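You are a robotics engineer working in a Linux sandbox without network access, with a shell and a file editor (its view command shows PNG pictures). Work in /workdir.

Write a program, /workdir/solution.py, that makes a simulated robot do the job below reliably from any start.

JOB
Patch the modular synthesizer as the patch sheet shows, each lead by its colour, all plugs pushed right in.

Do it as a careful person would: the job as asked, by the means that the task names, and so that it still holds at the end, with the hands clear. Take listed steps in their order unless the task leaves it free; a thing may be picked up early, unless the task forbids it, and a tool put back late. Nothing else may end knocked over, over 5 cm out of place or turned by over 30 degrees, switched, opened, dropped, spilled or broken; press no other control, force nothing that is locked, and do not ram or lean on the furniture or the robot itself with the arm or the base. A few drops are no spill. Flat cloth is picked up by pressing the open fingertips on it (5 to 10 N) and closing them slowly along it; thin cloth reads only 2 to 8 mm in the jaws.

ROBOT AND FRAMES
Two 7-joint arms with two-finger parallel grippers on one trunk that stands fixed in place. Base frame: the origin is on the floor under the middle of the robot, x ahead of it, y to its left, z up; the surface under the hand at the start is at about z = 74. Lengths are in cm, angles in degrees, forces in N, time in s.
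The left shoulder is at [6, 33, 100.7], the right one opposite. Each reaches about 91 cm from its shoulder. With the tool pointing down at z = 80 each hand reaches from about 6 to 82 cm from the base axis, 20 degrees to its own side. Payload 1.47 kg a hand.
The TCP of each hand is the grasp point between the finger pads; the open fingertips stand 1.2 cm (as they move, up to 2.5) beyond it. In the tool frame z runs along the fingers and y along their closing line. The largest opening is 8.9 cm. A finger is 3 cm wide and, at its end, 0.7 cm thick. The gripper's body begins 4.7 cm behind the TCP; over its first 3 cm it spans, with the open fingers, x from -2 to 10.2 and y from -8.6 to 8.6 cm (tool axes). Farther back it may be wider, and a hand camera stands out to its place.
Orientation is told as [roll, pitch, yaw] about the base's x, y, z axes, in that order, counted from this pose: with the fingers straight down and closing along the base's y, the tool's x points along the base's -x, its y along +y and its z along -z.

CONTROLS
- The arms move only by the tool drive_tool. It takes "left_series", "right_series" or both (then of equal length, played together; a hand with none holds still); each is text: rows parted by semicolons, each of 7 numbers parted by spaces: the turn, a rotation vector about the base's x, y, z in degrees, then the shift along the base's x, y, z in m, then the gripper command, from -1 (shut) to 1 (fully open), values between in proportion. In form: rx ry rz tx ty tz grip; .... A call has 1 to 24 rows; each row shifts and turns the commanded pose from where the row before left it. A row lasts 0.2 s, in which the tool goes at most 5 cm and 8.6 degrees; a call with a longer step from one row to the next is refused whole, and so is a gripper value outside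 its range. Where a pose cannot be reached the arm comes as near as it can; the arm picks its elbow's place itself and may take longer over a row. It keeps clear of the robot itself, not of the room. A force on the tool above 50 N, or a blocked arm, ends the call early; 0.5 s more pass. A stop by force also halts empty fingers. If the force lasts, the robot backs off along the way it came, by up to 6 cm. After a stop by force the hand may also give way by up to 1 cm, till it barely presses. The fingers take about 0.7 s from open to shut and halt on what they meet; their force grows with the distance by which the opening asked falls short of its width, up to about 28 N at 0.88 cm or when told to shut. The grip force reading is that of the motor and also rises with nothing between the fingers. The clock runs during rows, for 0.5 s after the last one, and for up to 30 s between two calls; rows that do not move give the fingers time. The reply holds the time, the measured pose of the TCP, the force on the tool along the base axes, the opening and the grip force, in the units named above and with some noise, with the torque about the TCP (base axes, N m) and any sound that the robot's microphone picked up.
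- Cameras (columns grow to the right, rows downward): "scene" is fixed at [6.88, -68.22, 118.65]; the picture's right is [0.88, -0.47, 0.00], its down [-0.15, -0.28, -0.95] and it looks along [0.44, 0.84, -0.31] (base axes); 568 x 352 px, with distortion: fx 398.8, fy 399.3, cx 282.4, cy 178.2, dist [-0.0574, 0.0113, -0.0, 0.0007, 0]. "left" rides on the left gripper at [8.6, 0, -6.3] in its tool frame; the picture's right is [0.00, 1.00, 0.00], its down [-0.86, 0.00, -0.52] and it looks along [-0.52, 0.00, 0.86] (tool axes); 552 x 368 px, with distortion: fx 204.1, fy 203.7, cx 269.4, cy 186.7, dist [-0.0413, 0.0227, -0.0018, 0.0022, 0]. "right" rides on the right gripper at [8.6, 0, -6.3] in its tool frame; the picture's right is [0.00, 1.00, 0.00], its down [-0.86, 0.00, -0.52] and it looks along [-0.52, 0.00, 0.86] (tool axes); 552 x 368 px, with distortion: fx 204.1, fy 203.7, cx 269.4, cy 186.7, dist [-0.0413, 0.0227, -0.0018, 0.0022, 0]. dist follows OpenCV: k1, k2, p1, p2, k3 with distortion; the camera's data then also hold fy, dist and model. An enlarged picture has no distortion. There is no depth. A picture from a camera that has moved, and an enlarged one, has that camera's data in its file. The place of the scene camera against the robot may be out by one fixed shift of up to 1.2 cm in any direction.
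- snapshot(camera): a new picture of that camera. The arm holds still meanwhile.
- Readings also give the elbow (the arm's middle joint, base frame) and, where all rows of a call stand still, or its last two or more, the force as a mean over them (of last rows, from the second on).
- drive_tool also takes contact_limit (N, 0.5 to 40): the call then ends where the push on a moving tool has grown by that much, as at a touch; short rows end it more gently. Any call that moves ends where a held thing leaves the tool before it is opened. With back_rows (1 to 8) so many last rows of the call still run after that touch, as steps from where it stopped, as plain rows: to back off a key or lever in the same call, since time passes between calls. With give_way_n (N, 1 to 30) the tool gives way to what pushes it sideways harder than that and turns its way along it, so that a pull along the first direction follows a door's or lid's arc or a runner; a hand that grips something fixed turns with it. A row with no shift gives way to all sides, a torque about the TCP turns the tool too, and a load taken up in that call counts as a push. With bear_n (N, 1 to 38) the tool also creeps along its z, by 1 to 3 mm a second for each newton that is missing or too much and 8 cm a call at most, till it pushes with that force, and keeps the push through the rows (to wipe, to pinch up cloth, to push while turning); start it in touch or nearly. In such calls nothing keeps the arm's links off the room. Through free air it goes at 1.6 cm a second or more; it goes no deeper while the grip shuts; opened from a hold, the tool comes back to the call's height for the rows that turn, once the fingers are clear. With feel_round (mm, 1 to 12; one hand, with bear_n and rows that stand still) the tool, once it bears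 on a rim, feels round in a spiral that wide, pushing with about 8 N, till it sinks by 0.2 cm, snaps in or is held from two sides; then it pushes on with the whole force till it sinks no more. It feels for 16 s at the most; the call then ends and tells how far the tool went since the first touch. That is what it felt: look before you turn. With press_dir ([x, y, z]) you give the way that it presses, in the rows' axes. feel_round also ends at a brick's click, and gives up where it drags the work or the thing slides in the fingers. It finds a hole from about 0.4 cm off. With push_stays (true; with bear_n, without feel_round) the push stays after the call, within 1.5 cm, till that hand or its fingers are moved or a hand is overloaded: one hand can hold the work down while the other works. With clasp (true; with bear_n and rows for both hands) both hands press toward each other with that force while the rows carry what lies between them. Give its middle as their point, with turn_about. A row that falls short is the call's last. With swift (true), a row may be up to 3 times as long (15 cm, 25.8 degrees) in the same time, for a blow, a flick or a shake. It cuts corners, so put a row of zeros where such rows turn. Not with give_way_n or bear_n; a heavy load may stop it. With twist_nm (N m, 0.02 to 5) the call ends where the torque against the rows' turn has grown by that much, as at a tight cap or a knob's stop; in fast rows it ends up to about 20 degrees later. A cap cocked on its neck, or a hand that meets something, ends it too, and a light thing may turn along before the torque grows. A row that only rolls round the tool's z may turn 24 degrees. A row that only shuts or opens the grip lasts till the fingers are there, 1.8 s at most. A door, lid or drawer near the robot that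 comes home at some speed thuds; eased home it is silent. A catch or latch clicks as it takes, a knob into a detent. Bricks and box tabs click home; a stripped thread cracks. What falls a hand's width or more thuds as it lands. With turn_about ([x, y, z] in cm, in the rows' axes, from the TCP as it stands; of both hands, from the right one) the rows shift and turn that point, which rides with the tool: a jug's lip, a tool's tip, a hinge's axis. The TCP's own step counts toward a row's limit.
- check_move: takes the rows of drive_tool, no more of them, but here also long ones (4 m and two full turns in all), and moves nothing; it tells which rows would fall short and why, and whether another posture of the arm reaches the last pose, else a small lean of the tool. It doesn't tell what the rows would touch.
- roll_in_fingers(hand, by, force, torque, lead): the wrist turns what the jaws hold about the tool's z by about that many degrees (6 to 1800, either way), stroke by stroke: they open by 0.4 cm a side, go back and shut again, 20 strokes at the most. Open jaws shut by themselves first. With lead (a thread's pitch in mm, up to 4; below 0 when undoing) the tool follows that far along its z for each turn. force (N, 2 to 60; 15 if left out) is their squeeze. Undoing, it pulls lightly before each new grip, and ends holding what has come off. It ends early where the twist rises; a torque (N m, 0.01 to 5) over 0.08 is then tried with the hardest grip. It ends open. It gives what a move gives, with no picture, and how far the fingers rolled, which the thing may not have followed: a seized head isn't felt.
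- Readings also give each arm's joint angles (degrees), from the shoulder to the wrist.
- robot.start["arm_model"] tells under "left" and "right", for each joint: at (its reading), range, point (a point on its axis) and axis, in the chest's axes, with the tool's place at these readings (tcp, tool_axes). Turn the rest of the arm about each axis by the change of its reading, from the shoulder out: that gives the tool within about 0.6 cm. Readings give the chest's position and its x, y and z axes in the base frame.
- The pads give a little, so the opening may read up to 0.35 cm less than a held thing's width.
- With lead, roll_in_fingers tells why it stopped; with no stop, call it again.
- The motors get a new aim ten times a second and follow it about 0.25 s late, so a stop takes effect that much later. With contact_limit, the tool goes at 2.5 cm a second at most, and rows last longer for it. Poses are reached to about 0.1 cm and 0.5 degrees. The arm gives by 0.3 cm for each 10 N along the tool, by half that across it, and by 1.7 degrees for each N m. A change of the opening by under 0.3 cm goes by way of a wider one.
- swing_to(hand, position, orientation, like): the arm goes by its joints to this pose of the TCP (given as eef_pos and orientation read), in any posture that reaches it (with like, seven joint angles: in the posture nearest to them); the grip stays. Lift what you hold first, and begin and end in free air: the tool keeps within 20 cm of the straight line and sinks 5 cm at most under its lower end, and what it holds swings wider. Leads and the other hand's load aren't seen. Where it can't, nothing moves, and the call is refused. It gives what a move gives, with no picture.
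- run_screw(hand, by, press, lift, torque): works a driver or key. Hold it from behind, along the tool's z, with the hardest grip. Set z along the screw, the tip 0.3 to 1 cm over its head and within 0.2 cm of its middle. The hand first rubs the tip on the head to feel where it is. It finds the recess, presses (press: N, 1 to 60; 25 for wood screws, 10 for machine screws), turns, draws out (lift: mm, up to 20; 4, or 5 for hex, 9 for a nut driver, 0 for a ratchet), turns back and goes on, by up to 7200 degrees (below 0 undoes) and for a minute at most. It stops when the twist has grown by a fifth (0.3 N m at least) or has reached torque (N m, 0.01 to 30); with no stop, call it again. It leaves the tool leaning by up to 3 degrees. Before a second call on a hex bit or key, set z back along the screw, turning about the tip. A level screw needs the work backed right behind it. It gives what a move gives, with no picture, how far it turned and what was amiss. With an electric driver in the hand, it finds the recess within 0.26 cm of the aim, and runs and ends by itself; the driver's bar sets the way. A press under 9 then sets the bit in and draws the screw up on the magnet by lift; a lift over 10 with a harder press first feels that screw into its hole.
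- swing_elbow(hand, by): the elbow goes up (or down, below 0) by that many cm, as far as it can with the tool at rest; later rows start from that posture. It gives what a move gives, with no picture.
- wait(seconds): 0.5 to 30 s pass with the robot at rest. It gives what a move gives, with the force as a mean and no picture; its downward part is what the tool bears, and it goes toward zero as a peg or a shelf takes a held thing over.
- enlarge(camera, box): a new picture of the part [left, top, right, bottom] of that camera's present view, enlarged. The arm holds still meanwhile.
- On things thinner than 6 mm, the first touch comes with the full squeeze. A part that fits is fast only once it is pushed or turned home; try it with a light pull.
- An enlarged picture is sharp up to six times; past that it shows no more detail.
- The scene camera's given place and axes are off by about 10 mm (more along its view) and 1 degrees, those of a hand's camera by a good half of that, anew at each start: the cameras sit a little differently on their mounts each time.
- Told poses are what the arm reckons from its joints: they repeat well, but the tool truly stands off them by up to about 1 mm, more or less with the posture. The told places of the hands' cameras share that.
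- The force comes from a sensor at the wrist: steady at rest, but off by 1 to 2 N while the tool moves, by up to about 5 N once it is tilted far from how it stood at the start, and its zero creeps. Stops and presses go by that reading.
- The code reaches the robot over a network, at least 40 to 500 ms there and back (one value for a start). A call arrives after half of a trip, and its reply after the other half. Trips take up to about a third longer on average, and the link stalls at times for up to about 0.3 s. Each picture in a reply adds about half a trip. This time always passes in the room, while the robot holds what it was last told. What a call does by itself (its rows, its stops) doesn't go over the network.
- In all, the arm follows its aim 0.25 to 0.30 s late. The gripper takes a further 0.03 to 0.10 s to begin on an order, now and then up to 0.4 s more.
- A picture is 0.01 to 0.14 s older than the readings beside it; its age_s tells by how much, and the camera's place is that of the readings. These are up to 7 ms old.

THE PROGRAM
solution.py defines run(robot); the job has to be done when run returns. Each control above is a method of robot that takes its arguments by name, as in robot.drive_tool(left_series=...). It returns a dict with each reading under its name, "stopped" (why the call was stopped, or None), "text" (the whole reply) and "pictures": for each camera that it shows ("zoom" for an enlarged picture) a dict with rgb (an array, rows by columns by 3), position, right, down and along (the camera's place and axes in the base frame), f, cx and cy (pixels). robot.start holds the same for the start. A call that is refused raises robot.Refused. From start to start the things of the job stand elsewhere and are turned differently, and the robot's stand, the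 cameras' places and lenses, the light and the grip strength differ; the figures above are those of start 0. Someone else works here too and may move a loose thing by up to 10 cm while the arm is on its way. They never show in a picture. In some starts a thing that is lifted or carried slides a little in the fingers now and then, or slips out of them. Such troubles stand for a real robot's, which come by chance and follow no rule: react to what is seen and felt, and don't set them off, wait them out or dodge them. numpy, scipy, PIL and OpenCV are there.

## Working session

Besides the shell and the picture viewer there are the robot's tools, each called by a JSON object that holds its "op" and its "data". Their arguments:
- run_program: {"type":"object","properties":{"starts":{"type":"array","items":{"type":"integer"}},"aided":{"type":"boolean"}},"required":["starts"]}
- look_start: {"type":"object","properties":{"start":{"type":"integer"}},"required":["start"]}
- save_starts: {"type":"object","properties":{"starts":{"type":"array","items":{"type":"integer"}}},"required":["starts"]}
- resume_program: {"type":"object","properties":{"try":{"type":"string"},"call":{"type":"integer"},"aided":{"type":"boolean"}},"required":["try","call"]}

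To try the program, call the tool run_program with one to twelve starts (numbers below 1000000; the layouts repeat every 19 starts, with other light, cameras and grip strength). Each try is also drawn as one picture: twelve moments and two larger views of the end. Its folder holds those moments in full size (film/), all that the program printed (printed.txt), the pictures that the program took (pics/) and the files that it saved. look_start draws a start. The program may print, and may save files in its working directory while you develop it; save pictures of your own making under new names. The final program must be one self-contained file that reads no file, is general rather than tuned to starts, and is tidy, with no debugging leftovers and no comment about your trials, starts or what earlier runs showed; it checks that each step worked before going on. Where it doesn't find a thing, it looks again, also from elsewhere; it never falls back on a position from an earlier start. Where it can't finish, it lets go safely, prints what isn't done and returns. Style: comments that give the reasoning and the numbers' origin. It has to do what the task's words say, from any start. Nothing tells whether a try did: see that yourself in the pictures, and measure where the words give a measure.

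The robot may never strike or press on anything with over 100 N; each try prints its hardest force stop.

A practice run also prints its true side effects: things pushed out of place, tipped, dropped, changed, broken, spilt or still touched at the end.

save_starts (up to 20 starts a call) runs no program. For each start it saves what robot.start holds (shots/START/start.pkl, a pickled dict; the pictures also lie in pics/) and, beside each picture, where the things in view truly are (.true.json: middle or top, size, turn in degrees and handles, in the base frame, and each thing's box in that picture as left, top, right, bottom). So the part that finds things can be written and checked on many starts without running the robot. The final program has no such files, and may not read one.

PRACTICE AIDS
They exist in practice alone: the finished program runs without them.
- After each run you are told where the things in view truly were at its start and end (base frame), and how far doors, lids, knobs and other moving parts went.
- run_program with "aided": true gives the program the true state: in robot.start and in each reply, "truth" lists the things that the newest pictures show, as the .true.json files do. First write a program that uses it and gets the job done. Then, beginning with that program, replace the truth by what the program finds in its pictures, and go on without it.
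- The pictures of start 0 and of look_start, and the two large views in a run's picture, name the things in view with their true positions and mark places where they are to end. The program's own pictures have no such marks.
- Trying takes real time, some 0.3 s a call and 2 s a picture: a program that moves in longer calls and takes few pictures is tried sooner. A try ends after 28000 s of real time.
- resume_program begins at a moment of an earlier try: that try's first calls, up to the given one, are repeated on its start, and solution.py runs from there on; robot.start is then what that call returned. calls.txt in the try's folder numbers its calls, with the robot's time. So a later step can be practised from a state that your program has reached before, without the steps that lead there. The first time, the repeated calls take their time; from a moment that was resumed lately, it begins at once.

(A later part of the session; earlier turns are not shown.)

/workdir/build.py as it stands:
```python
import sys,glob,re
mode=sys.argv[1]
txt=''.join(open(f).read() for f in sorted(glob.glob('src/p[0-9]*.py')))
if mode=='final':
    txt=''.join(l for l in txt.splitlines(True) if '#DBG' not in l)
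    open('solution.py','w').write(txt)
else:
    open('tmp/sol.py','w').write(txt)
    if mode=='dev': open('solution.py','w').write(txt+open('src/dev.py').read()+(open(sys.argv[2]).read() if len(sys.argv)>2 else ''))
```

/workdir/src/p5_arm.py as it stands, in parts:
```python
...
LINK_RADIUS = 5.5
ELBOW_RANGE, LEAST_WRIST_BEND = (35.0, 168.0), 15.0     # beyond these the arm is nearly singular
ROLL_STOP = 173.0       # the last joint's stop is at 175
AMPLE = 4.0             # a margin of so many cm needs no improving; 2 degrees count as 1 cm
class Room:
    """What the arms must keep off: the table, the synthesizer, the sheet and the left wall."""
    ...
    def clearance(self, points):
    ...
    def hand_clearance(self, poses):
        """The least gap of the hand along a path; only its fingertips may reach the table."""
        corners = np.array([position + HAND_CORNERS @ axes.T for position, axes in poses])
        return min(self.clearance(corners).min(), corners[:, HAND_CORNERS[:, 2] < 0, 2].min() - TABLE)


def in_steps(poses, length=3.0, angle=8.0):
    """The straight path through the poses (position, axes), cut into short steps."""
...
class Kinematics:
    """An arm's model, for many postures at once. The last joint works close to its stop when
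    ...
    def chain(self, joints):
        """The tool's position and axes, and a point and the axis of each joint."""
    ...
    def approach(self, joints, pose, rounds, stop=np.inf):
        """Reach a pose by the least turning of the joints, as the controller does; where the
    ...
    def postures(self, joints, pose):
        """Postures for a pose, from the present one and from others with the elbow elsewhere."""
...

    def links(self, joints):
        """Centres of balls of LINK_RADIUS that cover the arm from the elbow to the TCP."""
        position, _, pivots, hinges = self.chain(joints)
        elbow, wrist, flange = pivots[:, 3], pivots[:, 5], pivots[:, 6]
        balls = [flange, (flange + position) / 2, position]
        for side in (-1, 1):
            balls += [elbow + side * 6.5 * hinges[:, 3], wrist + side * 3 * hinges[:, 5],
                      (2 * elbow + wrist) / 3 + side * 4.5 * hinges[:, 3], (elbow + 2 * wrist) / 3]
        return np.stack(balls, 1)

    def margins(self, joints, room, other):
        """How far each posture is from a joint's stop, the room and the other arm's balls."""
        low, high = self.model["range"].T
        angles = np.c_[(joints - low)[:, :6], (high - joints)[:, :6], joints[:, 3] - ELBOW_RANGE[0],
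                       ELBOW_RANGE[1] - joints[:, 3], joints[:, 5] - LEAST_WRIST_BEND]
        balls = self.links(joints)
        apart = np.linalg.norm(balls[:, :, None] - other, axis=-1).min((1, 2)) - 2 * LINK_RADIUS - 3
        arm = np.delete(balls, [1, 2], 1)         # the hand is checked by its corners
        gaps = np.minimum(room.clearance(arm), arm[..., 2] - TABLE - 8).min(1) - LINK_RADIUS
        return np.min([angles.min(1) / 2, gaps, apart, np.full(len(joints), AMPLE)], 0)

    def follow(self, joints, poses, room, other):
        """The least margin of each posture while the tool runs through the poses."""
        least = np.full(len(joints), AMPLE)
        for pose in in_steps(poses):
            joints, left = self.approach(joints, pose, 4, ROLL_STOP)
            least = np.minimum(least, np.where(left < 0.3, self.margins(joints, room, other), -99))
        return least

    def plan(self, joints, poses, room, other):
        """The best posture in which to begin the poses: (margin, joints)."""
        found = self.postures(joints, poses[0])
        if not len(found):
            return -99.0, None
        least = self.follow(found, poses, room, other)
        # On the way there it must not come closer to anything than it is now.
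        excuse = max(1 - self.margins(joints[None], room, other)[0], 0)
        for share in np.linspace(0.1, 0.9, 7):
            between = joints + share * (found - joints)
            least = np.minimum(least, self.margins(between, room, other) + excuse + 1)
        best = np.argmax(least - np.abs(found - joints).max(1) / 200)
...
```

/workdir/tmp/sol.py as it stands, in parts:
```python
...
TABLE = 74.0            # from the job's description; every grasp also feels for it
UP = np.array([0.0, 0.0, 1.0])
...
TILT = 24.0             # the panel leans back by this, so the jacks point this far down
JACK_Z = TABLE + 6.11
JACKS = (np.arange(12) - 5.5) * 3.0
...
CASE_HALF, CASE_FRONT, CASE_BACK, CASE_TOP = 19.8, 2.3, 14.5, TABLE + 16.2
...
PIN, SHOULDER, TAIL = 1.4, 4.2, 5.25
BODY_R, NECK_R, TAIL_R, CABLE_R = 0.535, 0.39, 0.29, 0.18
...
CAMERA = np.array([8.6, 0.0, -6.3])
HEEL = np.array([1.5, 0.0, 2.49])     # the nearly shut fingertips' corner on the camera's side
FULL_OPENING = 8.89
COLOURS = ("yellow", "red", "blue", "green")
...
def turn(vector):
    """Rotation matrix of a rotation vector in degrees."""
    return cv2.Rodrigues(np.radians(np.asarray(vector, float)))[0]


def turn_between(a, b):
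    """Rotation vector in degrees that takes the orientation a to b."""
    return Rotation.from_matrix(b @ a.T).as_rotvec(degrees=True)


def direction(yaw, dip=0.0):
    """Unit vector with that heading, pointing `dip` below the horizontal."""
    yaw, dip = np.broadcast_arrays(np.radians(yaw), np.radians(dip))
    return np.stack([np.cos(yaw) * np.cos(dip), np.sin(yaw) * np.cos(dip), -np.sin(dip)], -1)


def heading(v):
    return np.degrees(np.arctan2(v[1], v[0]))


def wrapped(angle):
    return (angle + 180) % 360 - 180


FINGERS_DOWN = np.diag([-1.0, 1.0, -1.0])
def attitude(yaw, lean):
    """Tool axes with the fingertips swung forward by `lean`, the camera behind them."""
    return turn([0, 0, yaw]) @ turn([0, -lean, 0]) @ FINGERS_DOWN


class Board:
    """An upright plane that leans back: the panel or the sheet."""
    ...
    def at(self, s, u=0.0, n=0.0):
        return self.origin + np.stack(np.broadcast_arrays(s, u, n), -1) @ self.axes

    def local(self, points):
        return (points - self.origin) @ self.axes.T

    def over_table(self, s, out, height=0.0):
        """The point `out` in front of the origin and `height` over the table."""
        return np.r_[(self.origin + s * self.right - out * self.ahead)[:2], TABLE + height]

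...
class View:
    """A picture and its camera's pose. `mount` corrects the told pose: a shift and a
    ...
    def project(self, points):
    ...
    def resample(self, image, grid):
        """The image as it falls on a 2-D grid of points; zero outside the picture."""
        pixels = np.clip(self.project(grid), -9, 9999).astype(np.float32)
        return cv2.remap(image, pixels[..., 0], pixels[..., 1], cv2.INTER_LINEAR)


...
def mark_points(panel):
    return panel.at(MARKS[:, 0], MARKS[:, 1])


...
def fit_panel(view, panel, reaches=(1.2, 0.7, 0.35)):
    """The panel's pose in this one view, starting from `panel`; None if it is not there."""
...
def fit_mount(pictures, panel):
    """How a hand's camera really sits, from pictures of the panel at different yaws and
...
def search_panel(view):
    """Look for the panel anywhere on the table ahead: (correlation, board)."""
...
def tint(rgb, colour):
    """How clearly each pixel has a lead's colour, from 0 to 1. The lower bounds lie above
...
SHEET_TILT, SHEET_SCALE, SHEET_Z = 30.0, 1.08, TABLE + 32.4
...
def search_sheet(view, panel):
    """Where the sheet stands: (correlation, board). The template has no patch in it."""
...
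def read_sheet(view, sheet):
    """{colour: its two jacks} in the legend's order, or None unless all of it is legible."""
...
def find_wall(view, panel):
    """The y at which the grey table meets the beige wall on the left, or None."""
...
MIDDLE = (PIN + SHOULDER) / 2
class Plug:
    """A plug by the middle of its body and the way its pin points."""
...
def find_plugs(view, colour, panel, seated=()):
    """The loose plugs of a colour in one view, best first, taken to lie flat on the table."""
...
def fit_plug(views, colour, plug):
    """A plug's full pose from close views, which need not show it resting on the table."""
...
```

```bash
cd /workdir; python3 - <<'E'
s=open('src/p5_arm.py').read()
old=s[s.index('    def links(self'):]
new='''    def links(self, joints):
        """Centres of balls of LINK_RADIUS that cover the arm; the first three are the hand."""
        position, axes, pivots, hinges = self.chain(joints)
        elbow, wrist, flange = pivots[:, 3], pivots[:, 5], pivots[:, 6]
        balls = [position + axes @ point for point in ([0, 0, -2.0], [0, 0, -8.0], [6, 0, -7.0])]
        balls += [flange, (elbow + 2 * wrist) / 3]
        for side in (-1, 1):
            balls += [elbow + side * 6.5 * hinges[:, 3], wrist + side * 3 * hinges[:, 5],
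                      (2 * elbow + wrist) / 3 + side * 4.5 * hinges[:, 3]]
        return np.stack(balls, 1)

    def margins(self, joints, room, other, with_hand=False):
        """How far each posture is from a joint's stop, the room and the other arm's balls."""
        low, high = self.model["range"].T
        angles = np.c_[(joints - low)[:, :6], (high - joints)[:, :6], joints[:, 3] - ELBOW_RANGE[0],
                       ELBOW_RANGE[1] - joints[:, 3], joints[:, 5] - LEAST_WRIST_BEND]
        balls = self.links(joints)
        apart = np.linalg.norm(balls[:, :, None] - other, axis=-1).min((1, 2)) - 2 * LINK_RADIUS - 3
        balls = balls[:, 0 if with_hand else 3:]
        # 7 cm over the table, the links pass over whatever else lies on it.
        gaps = np.minimum(room.clearance(balls), balls[..., 2] - TABLE - 7).min(1) - LINK_RADIUS
        return np.min([angles.min(1) / 2, gaps, apart, np.full(len(joints), AMPLE)], 0)

    def follow(self, joints, poses, room, other):
        """The least margin of each posture while the tool runs through the poses."""
        least = np.full(len(joints), AMPLE)
        for pose in in_steps(poses):
            joints, miss = self.approach(joints, pose, 4, ROLL_STOP)
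            least = np.minimum(least, np.where(miss < 0.3, self.margins(joints, room, other), -99))
        return least

    def plan(self, joints, poses, room, other):
        """The best posture in which to begin the poses: (margin, joints)."""
        found = self.postures(joints, poses[0])
        if not len(found):
            return -99.0, None
        least = self.follow(found, poses, room, other)
        # The swing into that posture must be clear too, or at least no worse than the present.
        excuse = 1 + max(1 - self.margins(joints[None], room, other, True)[0], 0)
        for share in np.linspace(0.1, 0.9, 9):
            between = joints + share * (found - joints)
            least = np.minimum(least, self.margins(between, room, other, True) + excuse)
        best = np.argmax(least - np.abs(found - joints).max(1) / 200)
        return least[best], found[best]


class Trouble(Exception):
    """A step did not work. The job lets go, looks again and tries anew."""


class Hand:
    """One arm's readings and motions."""

    def __init__(self, robot, side, readings):
        self.robot, self.side, self.readings = robot, side, readings
        self.outward = 1 if side == "left" else -1
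        self.model = Kinematics(robot.start, side)
        self.mount, self.calibrated, self.grip = np.zeros(6), False, 1.0
        self.first_picture, self.first_pose = robot.start["pictures"][side], self.pose

    def reading(self, name):
        return np.array(self.readings[f"{self.side}_{name}"], float)

    @property
    def pose(self):
        orientation = Rotation.from_euler("xyz", self.reading("orientation"), degrees=True)
        return self.reading("eef_pos"), orientation.as_matrix() @ FINGERS_DOWN

    @property
    def joints(self):
        return self.reading("joint angles")

    def call(self, control, **arguments):
        try:
            reply = getattr(self.robot, control)(**arguments)
        except self.robot.Refused as refusal:
            raise Trouble(f"{control} was refused: {refusal}") from refusal
        self.readings.update(reply)
        return reply

    def drive(self, rows, **options):
        """Run rows of (turn, shift in cm). Returns whether a touch ended them."""
        for first in range(0, len(rows), 24):
            series = ";".join(" ".join(f"{v:.6f}" for v in (*rotation, *(shift / 100), self.grip))
                              for rotation, shift in rows[first:first + 24])
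            stopped = self.call("drive_tool", **{f"{self.side}_series": series}, **options).get("stopped")
            if stopped and "contact_limit" in options and "as was asked" in stopped:
                return True
            if stopped:
                raise Trouble(stopped)
        return False

    def move(self, *poses, step=4.0, **options):
        """Go through the poses in straight lines, `step` cm a row."""
        steps = in_steps([self.pose, *poses], step, min(2.5 * step, 7.0) + 0.5)
        touched = self.drive([(turn_between(a[1], b[1]), b[0] - a[0]) for a, b in zip(steps, steps[1:])],
                             **options)
        if "contact_limit" not in options and np.linalg.norm(self.pose[0] - poses[-1][0]) > 1.5:
            raise Trouble("the arm fell short")
        return touched

    def shift(self, by, **options):
        position, axes = self.pose
        return self.move((position + by, axes), **options)

    def open_to(self, opening):
        self.grip = 2 * opening / FULL_OPENING - 1
        self.drive([(np.zeros(3), np.zeros(3))])

    def swing(self, pose, joints):
        orientation = Rotation.from_matrix(pose[1] @ FINGERS_DOWN).as_euler("xyz", degrees=True)
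        reply = self.call("swing_to", hand=self.side, position=pose[0].tolist(),
                          orientation=orientation.tolist(), like=joints.tolist())
        if reply.get("stopped"):
            raise Trouble(reply["stopped"])

    def look(self, point=None, zoom=1.0):
        """A view from this hand's camera, enlarged about the point if one is given."""
        if point is None:
            return View(self.call("snapshot", camera=self.side)["pictures"][self.side], self.mount)
        # Where the point would have been in the first picture, had it ridden with the hand.
        (position, axes), (first_position, first_axes) = self.pose, self.first_pose
        point = first_position + first_axes @ axes.T @ (point - position)
        box = zoom_box(View(self.first_picture, self.mount), point, zoom)
        return View(self.call("enlarge", camera=self.side, box=box)["pictures"]["zoom"], self.mount)


def zoom_box(view, point, zoom):
    size = np.array(view.rgb.shape[1::-1], float)
    half = size / zoom / 2
    middle = np.clip(view.project(point), half, size - half)
    return np.r_[middle - half, middle + half].round().astype(int).tolist()
'''
open('src/p5_arm.py','w').write(s.replace(old,new))
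E
cat > src/p6_holds.py <<'E'


# ---------------------------------------------------------------------------- holds and routes

# The plug is pinched near the fingertips' rear corner with the hand leaning back by the
# panel's tilt. So the hand stands upright at the jack, clear of the knobs, and the camera
# sights along the plug. With the corner this far behind the tip, the pads cover the end of
# the plug's body and their front corner stays just short of the panel.
HEEL_BEHIND_TIP = 4.25
READY_OPENING = 2.5         # 0.7 to spare on each side of a plug
LOOSE_OPENING = 1.9         # lets go of a plug, and still fits between its neighbours
HOVER = 9.0                 # the close look at a plug is taken from over the cables
STAND_OFF = 1.5             # the pin's distance from its jack at the last look
SAFE_Z = CASE_TOP + 8.0     # a swing may sink by 5, and the fingertips reach 2.5 lower
LANE = 9.0                  # how far in front of the jacks a plug is carried along


def plug_frame(yaw, dip):
    return turn([0, 0, yaw]) @ turn([0, dip, 0])


class Hold:
    """How the hand sits on a plug: its pose in the frame at the plug's tip."""

    def __init__(self, position, axes):
        self.position, self.axes = position, axes

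    @staticmethod
    def planned(turned_round=False):
        """Turned round, the camera is in front. That keeps the wrist far from its stop,
        but the camera would hit the panel before the plug is in."""
        axes = attitude(0, TILT)
        position = np.array([-HEEL_BEHIND_TIP, 0, -BODY_R]) - axes @ HEEL
        return Hold(position, axes * [-1, -1, 1] if turned_round else axes)

    @staticmethod
    def measured(plug, pose):
        frame = plug_frame(plug.yaw, plug.dip)
        return Hold(frame.T @ (pose[0] - plug.tip), frame.T @ pose[1])

    def pose(self, tip, yaw, dip=0.0):
        """The tool's pose that puts the plug there."""
        frame = plug_frame(yaw, dip)
        return tip + frame @ self.position, frame @ self.axes

    def plug(self, pose):
        """Where the plug is when the tool has that pose."""
        frame = pose[1] @ self.axes.T
        axis = frame[:, 0]
        return Plug(pose[0] - frame @ self.position - MIDDLE * axis, heading(axis),
                    -np.degrees(np.arcsin(axis[2])))


def raised(pose):
    return np.r_[pose[0][:2], max(pose[0][2], SAFE_Z)], pose[1]


def backed(pose, by):
    return pose[0] - by * pose[1][:, 2], pose[1]


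def viewpoint(point, distance, yaw, lean, off_axis=18.0):
    """A pose whose camera has the point well clear of the fingers, which begin 39 degrees
    off the tool's axis."""
    axes = attitude(yaw, lean)
    sight = axes @ [-np.sin(np.radians(off_axis)), 0, np.cos(np.radians(off_axis))]
    return point - distance * sight - axes @ CAMERA, axes


def pick_route(panel, hold, plug):
    """A look from the side, a look from straight over the grasp, and the grasp."""
    grasp = hold.pose(plug.tip, plug.yaw, plug.dip)
    position, axes = backed(grasp, HOVER)
    aside = direction(plug.yaw + 90)
    aside *= 7 * np.sign(aside @ (panel.over_table(0, 14) - plug.middle) + 1e-6)   # toward free room
    return [(position + aside + 2 * UP, axes), (position, axes), grasp]


def carry_route(panel, hold, plug, s, yaw, height):
    """Up, back into the lane that clears the case, and along it to `s`."""
    start, out = panel.local(plug.tip)[0], panel.out(plug.tip)
    return [hold.pose(panel.over_table(start, out + 1.5, height), plug.yaw, plug.dip),
            hold.pose(panel.over_table(start, max(out + 1.5, LANE), height), plug.yaw, plug.dip),
            hold.pose(panel.over_table(s, LANE, height), yaw)]


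def at_jack(panel, hold, jack, n, offset=(0.0, 0.0)):
    """The pose with the plug lined up with a jack, its tip `n` in front of the panel."""
    return hold.pose(panel.at(JACKS[jack] + offset[0], offset[1], n), panel.yaw, TILT)
E
cat > src/p7_job.py <<'E'


# ---------------------------------------------------------------------------- the job

class Job:
    def __init__(self, robot):
        self.robot, self.readings = robot, dict(robot.start)
        self.hands = [Hand(robot, side, self.readings) for side in ("left", "right")]
        self.room = self.active = self.holding = None
        self.patch, self.seated, self.last_seen = {}, {}, {}

    @property
    def panel(self):
        return self.room.panel

    # ---- getting about

    def parking(self, hand):
        return np.array([33.0, 33.0 * hand.outward, 116.0]), attitude(40 * hand.outward, 0)

    def other_arm(self, hand):
        """The balls of the other arm, as it is or as it will be once it has made room."""
        other = self.hands[hand is self.hands[0]]
        joints = other.joints[None]
        if other is self.active:
            joints = other.model.approach(joints, self.parking(other), 24)[0]
        return other.model.links(joints)[0]

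    def margin(self, hand, route):
        """How comfortably a hand could run through a route, from its best posture."""
        if self.room.hand_clearance(in_steps(route)) < 0.3:
            return -99.0
        return hand.model.plan(hand.joints, [raised(route[0])] + route, self.room, self.other_arm(hand))[0]

    def travel(self, hand, route):
        """Bring the empty hand to the route's first pose, in a posture that lasts through it."""
        if self.active not in (None, hand):
            self.park(self.active)
        self.active, other = hand, self.other_arm(hand)
        over = [raised(hand.pose), raised(route[0])]
        margin, joints = hand.model.plan(hand.joints, over[1:] + route, self.room, other)
        direct = hand.model.follow(hand.joints[None], over + route, self.room, other)[0]
        note("travel", side=hand.side, margin=margin, direct=direct, joints=joints)  #DBG
        if direct > max(min(margin, 2.5) - 0.3, 0) and self.room.hand_clearance(in_steps(over)) > 2:
            hand.move(*over, route[0])
        elif margin > 0:
            hand.move(over[0])
            hand.swing(over[1], joints)
            hand.move(route[0])
        else:
            raise Trouble("no posture of the arm is clear")

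    def park(self, hand):
        self.active = None
        self.travel(hand, [self.parking(hand)])
        self.active = None

    def view_from_above(self, point, hands=None):
        """Bring a calibrated camera 30 cm over a point. Returns the hand, or None."""
        nearest_first = sorted(self.hands, key=lambda h: -h.outward * point[1] - 12 * (h is self.active))
        for hand in hands or nearest_first:
            azimuth = heading(point - hand.model.model["point"][0])
            for yaw in (self.panel.yaw, azimuth + 25 * hand.outward, azimuth - 25 * hand.outward):
                pose = viewpoint(point, 30.0, yaw, 0.0)
                if self.margin(hand, [pose]) > 1:
                    self.calibrate(hand)
                    self.travel(hand, [pose])
                    return hand
        return None

    # ---- finding things

    def look_round(self):
        """The panel, the wall and the leads, roughly, from where the hands are."""
        views = [hand.look() for hand in self.hands]
        found = [search_panel(view) for view in views]
        found = [fit_panel(view, board) for view, (score, board) in zip(views, found) if score > 0.5]
        found = [board for board in found if board is not None]
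        if not found:
            raise Trouble("the synthesizer is not in view")
        panel = Board(np.r_[np.mean([b.origin[:2] for b in found], 0), JACK_Z],
                      np.mean([b.yaw for b in found]), TILT)
        # An unseen wall is taken to be as near as the left arm leaves room for.
        self.room = Room(panel, (find_wall(views[0], panel) or 48.0) - 1.0)
        self.wall_picture = views[0].picture
        for colour in COLOURS:
            plugs = [plug for view in views for plug in find_plugs(view, colour, panel)]
            if plugs:
                self.last_seen[colour] = max(plugs, key=lambda plug: plug.score).middle

    def read_patch(self):
        wide = View(self.robot.start["pictures"]["scene"])
        middle = self.panel.over_table(0, -26, SHEET_Z - 5 - TABLE)
        reply = self.hands[0].call("enlarge", camera="scene", box=zoom_box(wide, middle, 2.3))
        view = View(reply["pictures"]["zoom"])
        score, sheet = search_sheet(view, self.panel)
        self.patch = read_sheet(view, sheet) if score > 0.55 else None
        note("sheet", score=score, patch=self.patch)  #DBG
        if not self.patch:
            raise Trouble("the patch sheet is not legible")

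    def calibrate(self, hand):
        """Find how the hand's camera really sits; it may be more than 1 cm off."""
        if hand.calibrated:
            return
        pictures = []
        for yaw, lean in ((0, 5), (45, 20), (10, 38), (-30, 20), (25, 0)):
            target = self.panel.at(-3 * hand.outward, 3.0)
            pose = viewpoint(target, 24.0, self.panel.yaw + yaw * hand.outward, lean)
            if len(pictures) < 4 and self.margin(hand, [pose]) > 0.5:
                self.travel(hand, [pose])
                pictures.append(hand.look(target, 1.7).picture)
        fitted = fit_mount(pictures, self.panel)
        if fitted is None:
            raise Trouble("the panel was not seen well enough")
        hand.mount, self.room.panel = fitted
        hand.calibrated = True
        if hand is self.hands[0]:
            wall = find_wall(View(self.wall_picture, hand.mount), self.panel)
            self.room.wall = wall or self.room.wall
        note("calibrated", side=hand.side, n=len(pictures), mount=hand.mount, origin=self.panel.origin, yaw=self.panel.yaw, wall=self.room.wall)  #DBG

    def track_panel(self, view):
        """Make sure that the synthesizer is where it was; follow it if it has been moved."""
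        board = fit_panel(view, self.panel)
        if board is None:
            score, board = search_panel(view)
            board = fit_panel(view, board) if score > 0.5 else None
        if board is not None and np.abs(mark_points(board) - mark_points(self.panel)).max() > 1.0:
            note("panel moved", origin=board.origin, yaw=board.yaw)  #DBG
            self.room.panel = Board(np.r_[board.origin[:2], JACK_Z], board.yaw, TILT)

    def survey(self, colour, wanted):
        """The loose plugs of a colour, and the points of the table that other leads cover."""
        places = [self.panel.over_table(s, out) for out in (10, 22) for s in (-10, 10, -30, 30)]
        if colour in self.last_seen:
            known = self.last_seen[colour]
            places = [known] + sorted(places, key=lambda place: np.linalg.norm(place - known))
        for place in places:
            hand = self.view_from_above(place)
            if hand is None:
                continue
            view = hand.look()
            self.track_panel(view)
            plugs = find_plugs(view, colour, self.panel, self.seated)
            plugs = [plug for plug in plugs if plug.score > plugs[0].score - 0.2][:wanted]
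            note("survey", view=view, colour=colour, plugs=plugs, panel=self.panel, seated=dict(self.seated))  #DBG
            if plugs:
                self.last_seen[colour] = np.mean([plug.middle for plug in plugs], 0)
                grid = np.stack(np.meshgrid(np.arange(15, 70, 0.25), np.arange(-45, 55, 0.25), TABLE + 0.3), -1)[:, :, 0]
                others = np.max([tint(view.rgb, c) for c in COLOURS if c != colour], 0)
                covered = (view.resample(others, grid) > 0.4) & (self.room.clearance(grid) > 0)
                return plugs, grid[covered]
        raise Trouble(f"no loose {colour} plug is in view")

    # ---- handling a plug

    def jack_route(self, hold, plug, jack):
        start = self.panel.local(plug.tip)[0]
        crossed = [j for j in self.seated if (JACKS[j] - start) * (JACKS[j] - JACKS[jack]) < 0]
        height = 9.5 if crossed else 7.0        # a seated plug's cable arches 8.3 high
        return (carry_route(self.panel, hold, plug, JACKS[jack], self.panel.yaw, height)
                + [at_jack(self.panel, hold, jack, STAND_OFF + 1.5, (0, 1.5)),
                   at_jack(self.panel, hold, jack, STAND_OFF)])

    def spot_route(self, hold, plug, spot):
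        s = self.panel.local(spot.tip)[0]
        return (carry_route(self.panel, hold, plug, s, spot.yaw, 9.5 if self.seated else 7.0)
                + [hold.pose(spot.tip + height * UP, spot.yaw) for height in (4.0, 0.6)])

    def pick(self, hand, hold, colour, plug, onward):
        """Pick the plug up and return how it is held. onward(hold, plug) is the route that
        follows, for which the posture has to do."""
        route = pick_route(self.panel, hold, plug)
        self.travel(hand, route + onward(hold, plug))
        views = [hand.look(plug.middle, 3.0)]
        hand.move(route[1])
        views.append(hand.look(plug.middle, 3.5))
        rough, plug = plug, fit_plug(views, colour, plug)
        note("fit", views=views, colour=colour, rough=rough, plug=plug)  #DBG
        if plug.score < 0.35:
            raise Trouble(f"the {colour} plug is no longer there")
        flat = abs(plug.dip) < 4 and plug.middle[2] < TABLE + BODY_R + 0.2
        if flat:
            plug = Plug(plug.middle, plug.yaw, 0.0)
        grasp = hold.pose(plug.tip, plug.yaw, plug.dip)
        over = grasp[0] + 0.6 * UP, grasp[1]
        route = [hand.pose, backed(over, HOVER - 1), over] + onward(hold, plug)
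        if (hand.model.follow(hand.joints[None], route, self.room, self.other_arm(hand))[0] < -0.5
                or self.room.hand_clearance(in_steps(route)) < 0):
            raise Trouble(f"the {colour} plug does not lie as it seemed")
        hand.move(route[1], backed(over, 3.0))
        if hand.move(over, step=0.5, contact_limit=4.0):
            raise Trouble("the fingers came down on something")
        touched = hand.move((grasp[0] - 0.3 * flat * UP, grasp[1]), step=0.12, contact_limit=2.0)
        sunk = grasp[0][2] - hand.pose[0][2]
        hand.open_to(0.0)
        note("grasp", touched=touched, sunk=sunk, flat=flat, opening=hand.reading("opening"), off=hand.pose[0] - grasp[0])  #DBG
        if not 0.9 < hand.reading("opening") < 1.25:
            raise Trouble(f"the fingers did not close on the {colour} plug alone")
        # The pads centre the plug; a flat one lies on the table that they have just felt.
        held = Hold.measured(plug, hand.pose)
        position = hold.position + (held.position - hold.position) * [1, 0, not (flat and touched)]
        self.holding = hand, Hold(position, turn([0, turn_between(hold.axes, held.axes)[1], 0]) @ hold.axes)
        return self.holding[1]

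    def let_go(self, hand):
        hand.open_to(LOOSE_OPENING)
        self.holding = None
        hand.move(backed(hand.pose, 5.0), step=2.0)
        hand.grip = 2 * READY_OPENING / FULL_OPENING - 1

    def free_spots(self, colour, plug, covered):
        """Places in front of the panel to lay a plug, the roomiest and nearest first."""
        spots = [Plug(self.panel.over_table(s, out + MIDDLE, BODY_R), self.panel.yaw + yaw, 0.0)
                 for s in range(-30, 31, 3) for out in (6, 9, 12) for yaw in (-30, -10, 10, 30)]
        for jack in (j for j, c in self.seated.items() if c == colour):      # within the cable's reach
            spots = [spot for spot in spots if 4 < abs(self.panel.local(spot.tip)[0] - JACKS[jack]) < 14]

        def merit(spot):
            along = np.clip((covered - spot.middle) @ spot.axis, -3.0, 2.0)
            gaps = np.linalg.norm(covered - spot.middle - along[:, None] * spot.axis, axis=1)
            return (10 * min(gaps.min(initial=9), 4.0) - 0.5 * np.linalg.norm(spot.middle - plug.middle)
                    - 0.1 * abs(wrapped(spot.yaw - plug.yaw)))

        return sorted(spots, key=merit, reverse=True)

    def hand_for(self, plug, jack, least):
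        """The hand that can best take this plug to this jack, or None."""
        hold = Hold.planned()
        route = pick_route(self.panel, hold, plug) + self.jack_route(hold, plug, jack)
        route.append(at_jack(self.panel, hold, jack, STAND_OFF))
        margins = [self.margin(hand, route) for hand in self.hands]
        best = np.argmax(np.minimum(margins, 2.5) + [0.5 * (hand is self.active) for hand in self.hands])
        return self.hands[best] if margins[best] > least else None

    def re_lay(self, colour, plug, jack, covered):
        """Lay a plug that no hand can take to its jack where one can."""
        hold = Hold.planned(turned_round=True)
        hands = [hand for hand in self.hands if self.margin(hand, pick_route(self.panel, hold, plug)) > 0.5]
        for spot in self.free_spots(colour, plug, covered)[:60] if hands else ():
            # The cable may turn the plug back a little once it is let go.
            sprung = Plug(spot.middle, spot.yaw + np.clip(wrapped(plug.yaw - spot.yaw), -10, 10), 0.0)
            if not self.hand_for(sprung, jack, 1.5):
                continue
            for hand in hands:
                if self.margin(hand, pick_route(self.panel, hold, plug) + self.spot_route(hold, plug, spot)) > 0.5:
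                    note("re-lay", side=hand.side, spot=spot)  #DBG
                    self.calibrate(hand)
                    held = self.pick(hand, hold, colour, plug, lambda h, p: self.spot_route(h, p, spot))
                    self.last_seen[colour] = spot.middle
                    hand.move(*self.spot_route(held, held.plug(hand.pose), spot), step=2.0)
                    hand.shift(-0.9 * UP, step=0.15, contact_limit=2.0)
                    self.let_go(hand)
                    return True
        return False

    def insert(self, hand, hold, colour, jack):
        """Carry the held plug to its jack and push it home."""
        route = self.jack_route(hold, hold.plug(hand.pose), jack)
        hand.move(*route[:3], step=2.0)
        self.last_seen[colour] = self.panel.over_table(JACKS[jack], 8)
        note("in hand", view=hand.look(hold.plug(hand.pose).middle, 4.0), colour=colour, plug=hold.plug(hand.pose), pose=hand.pose)  #DBG
        hand.move(*route[3:], step=1.5)
        view = hand.look(self.panel.at(JACKS[jack]), 1.5)
        seen = fit_panel(view, self.panel, (0.7, 0.35, 0.2))
        note("stand-off", view=view, panel=self.panel, seen=seen, jack=jack, d=None if seen is None else self.panel.local(seen.at(JACKS[jack])) - [JACKS[jack], 0, 0])  #DBG
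        note("in hand", view=hand.look(hold.plug(hand.pose).middle, 4.0), colour=colour, plug=hold.plug(hand.pose), pose=hand.pose)  #DBG
        note("scene", view=View(hand.call("enlarge", camera="scene", box=zoom_box(View(self.robot.start["pictures"]["scene"]), self.panel.at(JACKS[jack], 0, 1), 6))["pictures"]["zoom"]))  #DBG
        if seen is None:
            raise Trouble("the panel is not where it was")
        panel = Board(self.panel.origin + seen.at(JACKS[jack]) - self.panel.at(JACKS[jack]), self.panel.yaw, TILT)

        def depth():
            return -panel.local(hold.plug(hand.pose).tip)[2]

        for offset in ((0, 0), (0, 0.25), (0, -0.25), (0.2, 0), (-0.2, 0), (0, 0.5), (0, -0.5)):
            hand.move(at_jack(panel, hold, jack, 0.5, offset), step=0.6)
            touched = hand.move(at_jack(panel, hold, jack, -0.7, offset), step=0.1, contact_limit=4.5)
            note("try", offset=offset, touched=touched, tip=panel.local(hold.plug(hand.pose).tip) - [JACKS[jack], 0, 0], force=panel.axes @ hand.reading("wrist_force"))  #DBG
            if depth() > 0.45:
                break
            hand.shift(0.7 * panel.normal, step=0.5)
        else:
            raise Trouble(f"the {colour} plug does not find its jack")
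        hand.shift(-(PIN + 0.4 - depth()) * panel.normal, step=0.12, contact_limit=11.0)
        note("in", depth=depth(), force=panel.axes @ hand.reading("wrist_force"), snap="snap" in self.readings["text"])  #DBG
        self.seated[jack], self.holding = colour, None
        # Now that the jack bears the plug, a fuller grip farther back can push it right home.
        hand.open_to(LOOSE_OPENING)
        hand.shift(0.6 * panel.normal - 0.35 * panel.axes[1], step=0.5)
        hand.open_to(0.0)
        before = depth()  #DBG
        hand.shift(-1.2 * panel.normal, step=0.12, contact_limit=14.0)
        note("pushed", gain=depth() - before, force=panel.axes @ hand.reading("wrist_force"), opening=hand.reading("opening"), snap="snap" in self.readings["text"])  #DBG
        self.let_go(hand)

    def plug_one(self, colour, free):
        """Put one more plug of this lead in, or lay it so that it can be."""
        plugs, covered = self.survey(colour, len(free))

        def merit(choice):
            # The other plug stays lying flat and in the open if this one moves away from it.
            plug, jack = choice
            s, others = self.panel.local(plug.tip)[0], [self.panel.local(p.tip)[0] for p in plugs if p is not plug]
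            return np.sign(s - others[0]) * (JACKS[jack] - others[0]) if others else abs(JACKS[jack] - s)

        choices = sorted(((plug, jack) for plug in plugs for jack in free), key=merit, reverse=True)
        for plug, jack in choices[:2]:
            hand = self.hand_for(plug, jack, 0.5)
            if hand:
                note("choice", side=hand.side, colour=colour, jack=jack, plug=plug, merit=merit((plug, jack)))  #DBG
                self.calibrate(hand)
                hold = self.pick(hand, Hold.planned(), colour, plug, lambda h, p: self.jack_route(h, p, jack))
                return self.insert(hand, hold, colour, jack)
        if not any(self.re_lay(colour, plug, jack, covered) for plug, jack in choices):
            raise Trouble(f"the {colour} plug lies where no hand can take it")

    def recover(self):
        if self.active:
            self.let_go(self.active)

    def run(self):
        self.look_round()
        self.read_patch()
        for hand in self.hands:
            hand.open_to(READY_OPENING)
            self.park(hand)
        for colour, jacks in self.patch.items():
            for _ in range(6):
                free = [jack for jack in jacks if jack not in self.seated]
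                if not free:
                    break
                try:
                    self.plug_one(colour, free)
                except Trouble as trouble:
                    print(f"{colour}: {trouble}")
                    self.recover()
        for s in (-9, 9):  #DBG
            hand = self.view_from_above(self.panel.at(s, 0, 2))  #DBG
            note("final", view=hand.look(self.panel.at(s, 0, 2), 2.5), panel=self.panel, seated=self.seated)  #DBG
        self.park(self.active)


def run(robot):
    Job(robot).run()
E
cat > src/dev.py <<'E'


# ---- development only
import pickle, traceback
LOG, STATE = [], {"calls": 0, "truth": None, "clock": 0}
np.set_printoptions(precision=2, suppress=True, linewidth=200)


class Spy:
    def __init__(self, robot):
        self.robot, self.start, self.Refused = robot, robot.start, robot.Refused

    def __getattr__(self, name):
        def call(**kw):
            STATE["calls"] += 1
            reply = getattr(self.robot, name)(**kw)
            STATE["clock"] = reply.get("clock", STATE["clock"])
            for k, p in (reply.get("pictures") or {}).items():
                p["file"] = "%03d_%s" % (STATE["calls"], k)
                p["truth"] = [t for t in reply.get("truth") or [] if "plug" in t["name"] or "knob" in t["name"]]
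            heard = [l for l in reply.get("text", "").split("\n") if l.startswith("heard")]
            if heard:
                out("      %d %s" % (STATE["calls"], heard))
            return reply
        return call


TXT = []


def out(line):
    TXT.append(line)


def plain(v):
    if isinstance(v, View):
        return {"view": {k: x for k, x in v.picture.items() if k != "rgb"}, "eye": v.eye, "axes": v.axes}
    if isinstance(v, Plug):
        return {"plug": (v.middle, v.yaw, v.dip, v.score)}
    if isinstance(v, Board):
        return {"board": dict(v.__dict__)}
    if isinstance(v, list):
        return [plain(x) for x in v]
    return v


def brief(v):
    if isinstance(v, View):
        return v.picture.get("file", "?")
    if isinstance(v, Plug):
        return "(%.2f %.2f %.2f y%.1f d%.1f s%.2f)" % (*v.middle, v.yaw, v.dip, v.score)
    if isinstance(v, Board):
        return "B"
    if isinstance(v, list):
        return "[" + " ".join(brief(x) for x in v) + "]"
    if isinstance(v, float):
        return "%.2f" % v
    return str(v).replace("\n", "")


def note(tag, **kw):
    LOG.append((tag, STATE["calls"], {k: plain(v) for k, v in kw.items()}))
    line = "%d t%.0f %s " % (STATE["calls"], STATE["clock"], tag) + " ".join("%s=%s" % (k, brief(v)) for k, v in kw.items() if k not in ("pose", "panel"))
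    view = kw.get("view") or (kw.get("views") or [None])[-1]
    if view is not None and "colour" in kw and view.picture.get("truth"):
        line += " TRUE " + " ".join("%s y%.0f d%.0f" % (np.array(t["centre"]) - 0.2 * direction(t.get("yaw", 0) + 90), wrapped(t.get("yaw", 0) + 90), 90 - t.get("tilt", 90)) for t in view.picture["truth"] if t["name"].startswith(kw["colour"]))
    out(line)


_print, _run = print, run


def print(*a):
    out("%d !! " % STATE["calls"] + " ".join(map(str, a)))
    _print(STATE["calls"], " ".join(map(str, a))[:150])


def run(robot):
    try:
        _run(Spy(robot))
    except Exception:
        out(traceback.format_exc())
        _print(traceback.format_exc()[-700:])
    finally:
        pickle.dump(LOG, open("log.pkl", "wb"))
        open("log.txt", "w").write("\n".join(TXT) + "\n")
E
python3 build.py dev; python3 -c "import solution"
```

```text
(no output)
```

{"op": "run_program", "data": {"starts": [0], "aided": true}}

```text
start 0: the program ran to its end; ended at 717 s after 311 calls; force stops 0; side effects: none; picture: runs/009_start0/film.png
truly, at the start (base frame, cm): yellow synth lead middle [41.3, 40.6, 74.3]; yellow mini plug middle [48.0, 46.1, 74.5], turned -66.0 degrees; yellow mini plug middle [50.8, 42.5, 74.5], turned -66.0 degrees; red synth lead middle [32.0, 13.6, 74.3]; red mini plug middle [41.1, 17.3, 74.5], turned -81.0 degrees; red mini plug middle [40.6, 12.7, 74.5], turned -81.0 degrees; blue synth lead middle [30.7, 1.6, 74.3]; blue mini plug middle [39.2, 3.3, 74.5], turned -94.0 degrees; blue mini plug middle [40.1, -1.2, 74.5], turned -94.0 degrees; green synth lead middle [42.2, -18.5, 74.3]; green mini plug middle [51.9, -19.5, 74.5], turned -109.0 degrees; green mini plug middle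 [49.4, -23.3, 74.5], turned -108.0 degrees; amplifier offset knob middle [51.7, -0.9, 85.9], turned to 25.0 degrees (shut -140.0, open 140.0); amplifier gain knob middle [51.8, 3.3, 85.9], turned to -40.0 degrees (shut -140.0, open 140.0); envelope decay knob middle [51.9, 8.7, 85.9], turned to 70.0 degrees (shut -140.0, open 140.0); filter resonance knob middle [52.1, 14.1, 85.9], turned to 25.0 degrees (shut -140.0, open 140.0)
truly, at the end (base frame, cm): yellow synth lead middle [31.4, 19.4, 74.4]; yellow mini plug middle [39.9, 18.3, 74.6], turned -100.0 degrees; yellow mini plug middle [39.0, 24.3, 74.5], turned -56.0 degrees; red synth lead middle [32.0, 13.5, 74.3]; red mini plug middle [41.1, 17.0, 74.5], turned -83.0 degrees; red mini plug middle [40.6, 12.7, 74.5], turned -81.0 degrees; blue synth lead middle [40.4, 9.9, 82.7]; blue mini plug middle [49.2, 13.2, 80.6], turned -98.0 degrees; blue mini plug middle [48.5, 4.3, 80.8], turned -111.0 degrees; green synth lead middle [40.3, 4.5, 82.5]; green mini plug middle [49.0, 7.3, 80.6], turned -92.0 degrees; green mini plug middle [48.8, 1.3, 80.6], turned -107.0 degrees; lfo rate knob middle [52.6, 29.6, 85.9], turned to -40.0 degrees (shut -140.0, open 140.0); oscillator tune knob middle [52.4, 23.6, 85.9], turned to 25.0 degrees (shut -140.0, open 140.0); filter frequency knob middle [52.2, 18.2, 85.9], turned to -40.0 degrees (shut -140.0, open 140.0); stand post middle [41.5, -44.0, 80.2], turned 90.0 degrees
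truly, parts that move: amplifier offset knob turns from -140 (shut) to 140 (open) degrees: 25 at the start, 25 to 25 on the way, 25 at the end; amplifier gain knob turns from -140 (shut) to 140 (open) degrees: -40 at the start, -40 to -40 on the way, -40 at the end; envelope decay knob turns from -140 (shut) to 140 (open) degrees: 70 at the start, 70 to 70 on the way, 70 at the end; filter resonance knob turns from -140 (shut) to 140 (open) degrees: 25 at the start, 25 to 25 on the way, 25 at the end; lfo rate knob turns from -140 (shut) to 140 (open) degrees: -40 at the start, -40 to -40 on the way, -40 at the end; oscillator tune knob turns from -140 (shut) to 140 (open) degrees: 25 at the start, 25 to 25 on the way, 25 at the end; filter frequency knob turns from -140 (shut) to 140 (open) degrees: -40 at the start, -40 to -40 on the way, -40 at the end
51 yellow: the yellow plug lies where no hand can take it
55 yellow: the yellow plug lies where no hand can take it
59 yellow: the yellow plug lies where no hand can take it
63 yellow: the yellow plug lies where no hand can take it
72 red: the red plug does not lie as it seemed
84 red: the fingers came down on something
96 red: the fingers came down on something
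108 red: the fingers came down on something
120 red: the fingers came down on something
132 red: the fingers came down on something
267 green: stopped in row 14 (right hand): the held thing left the tool; the commanded pose is now the measured one
```

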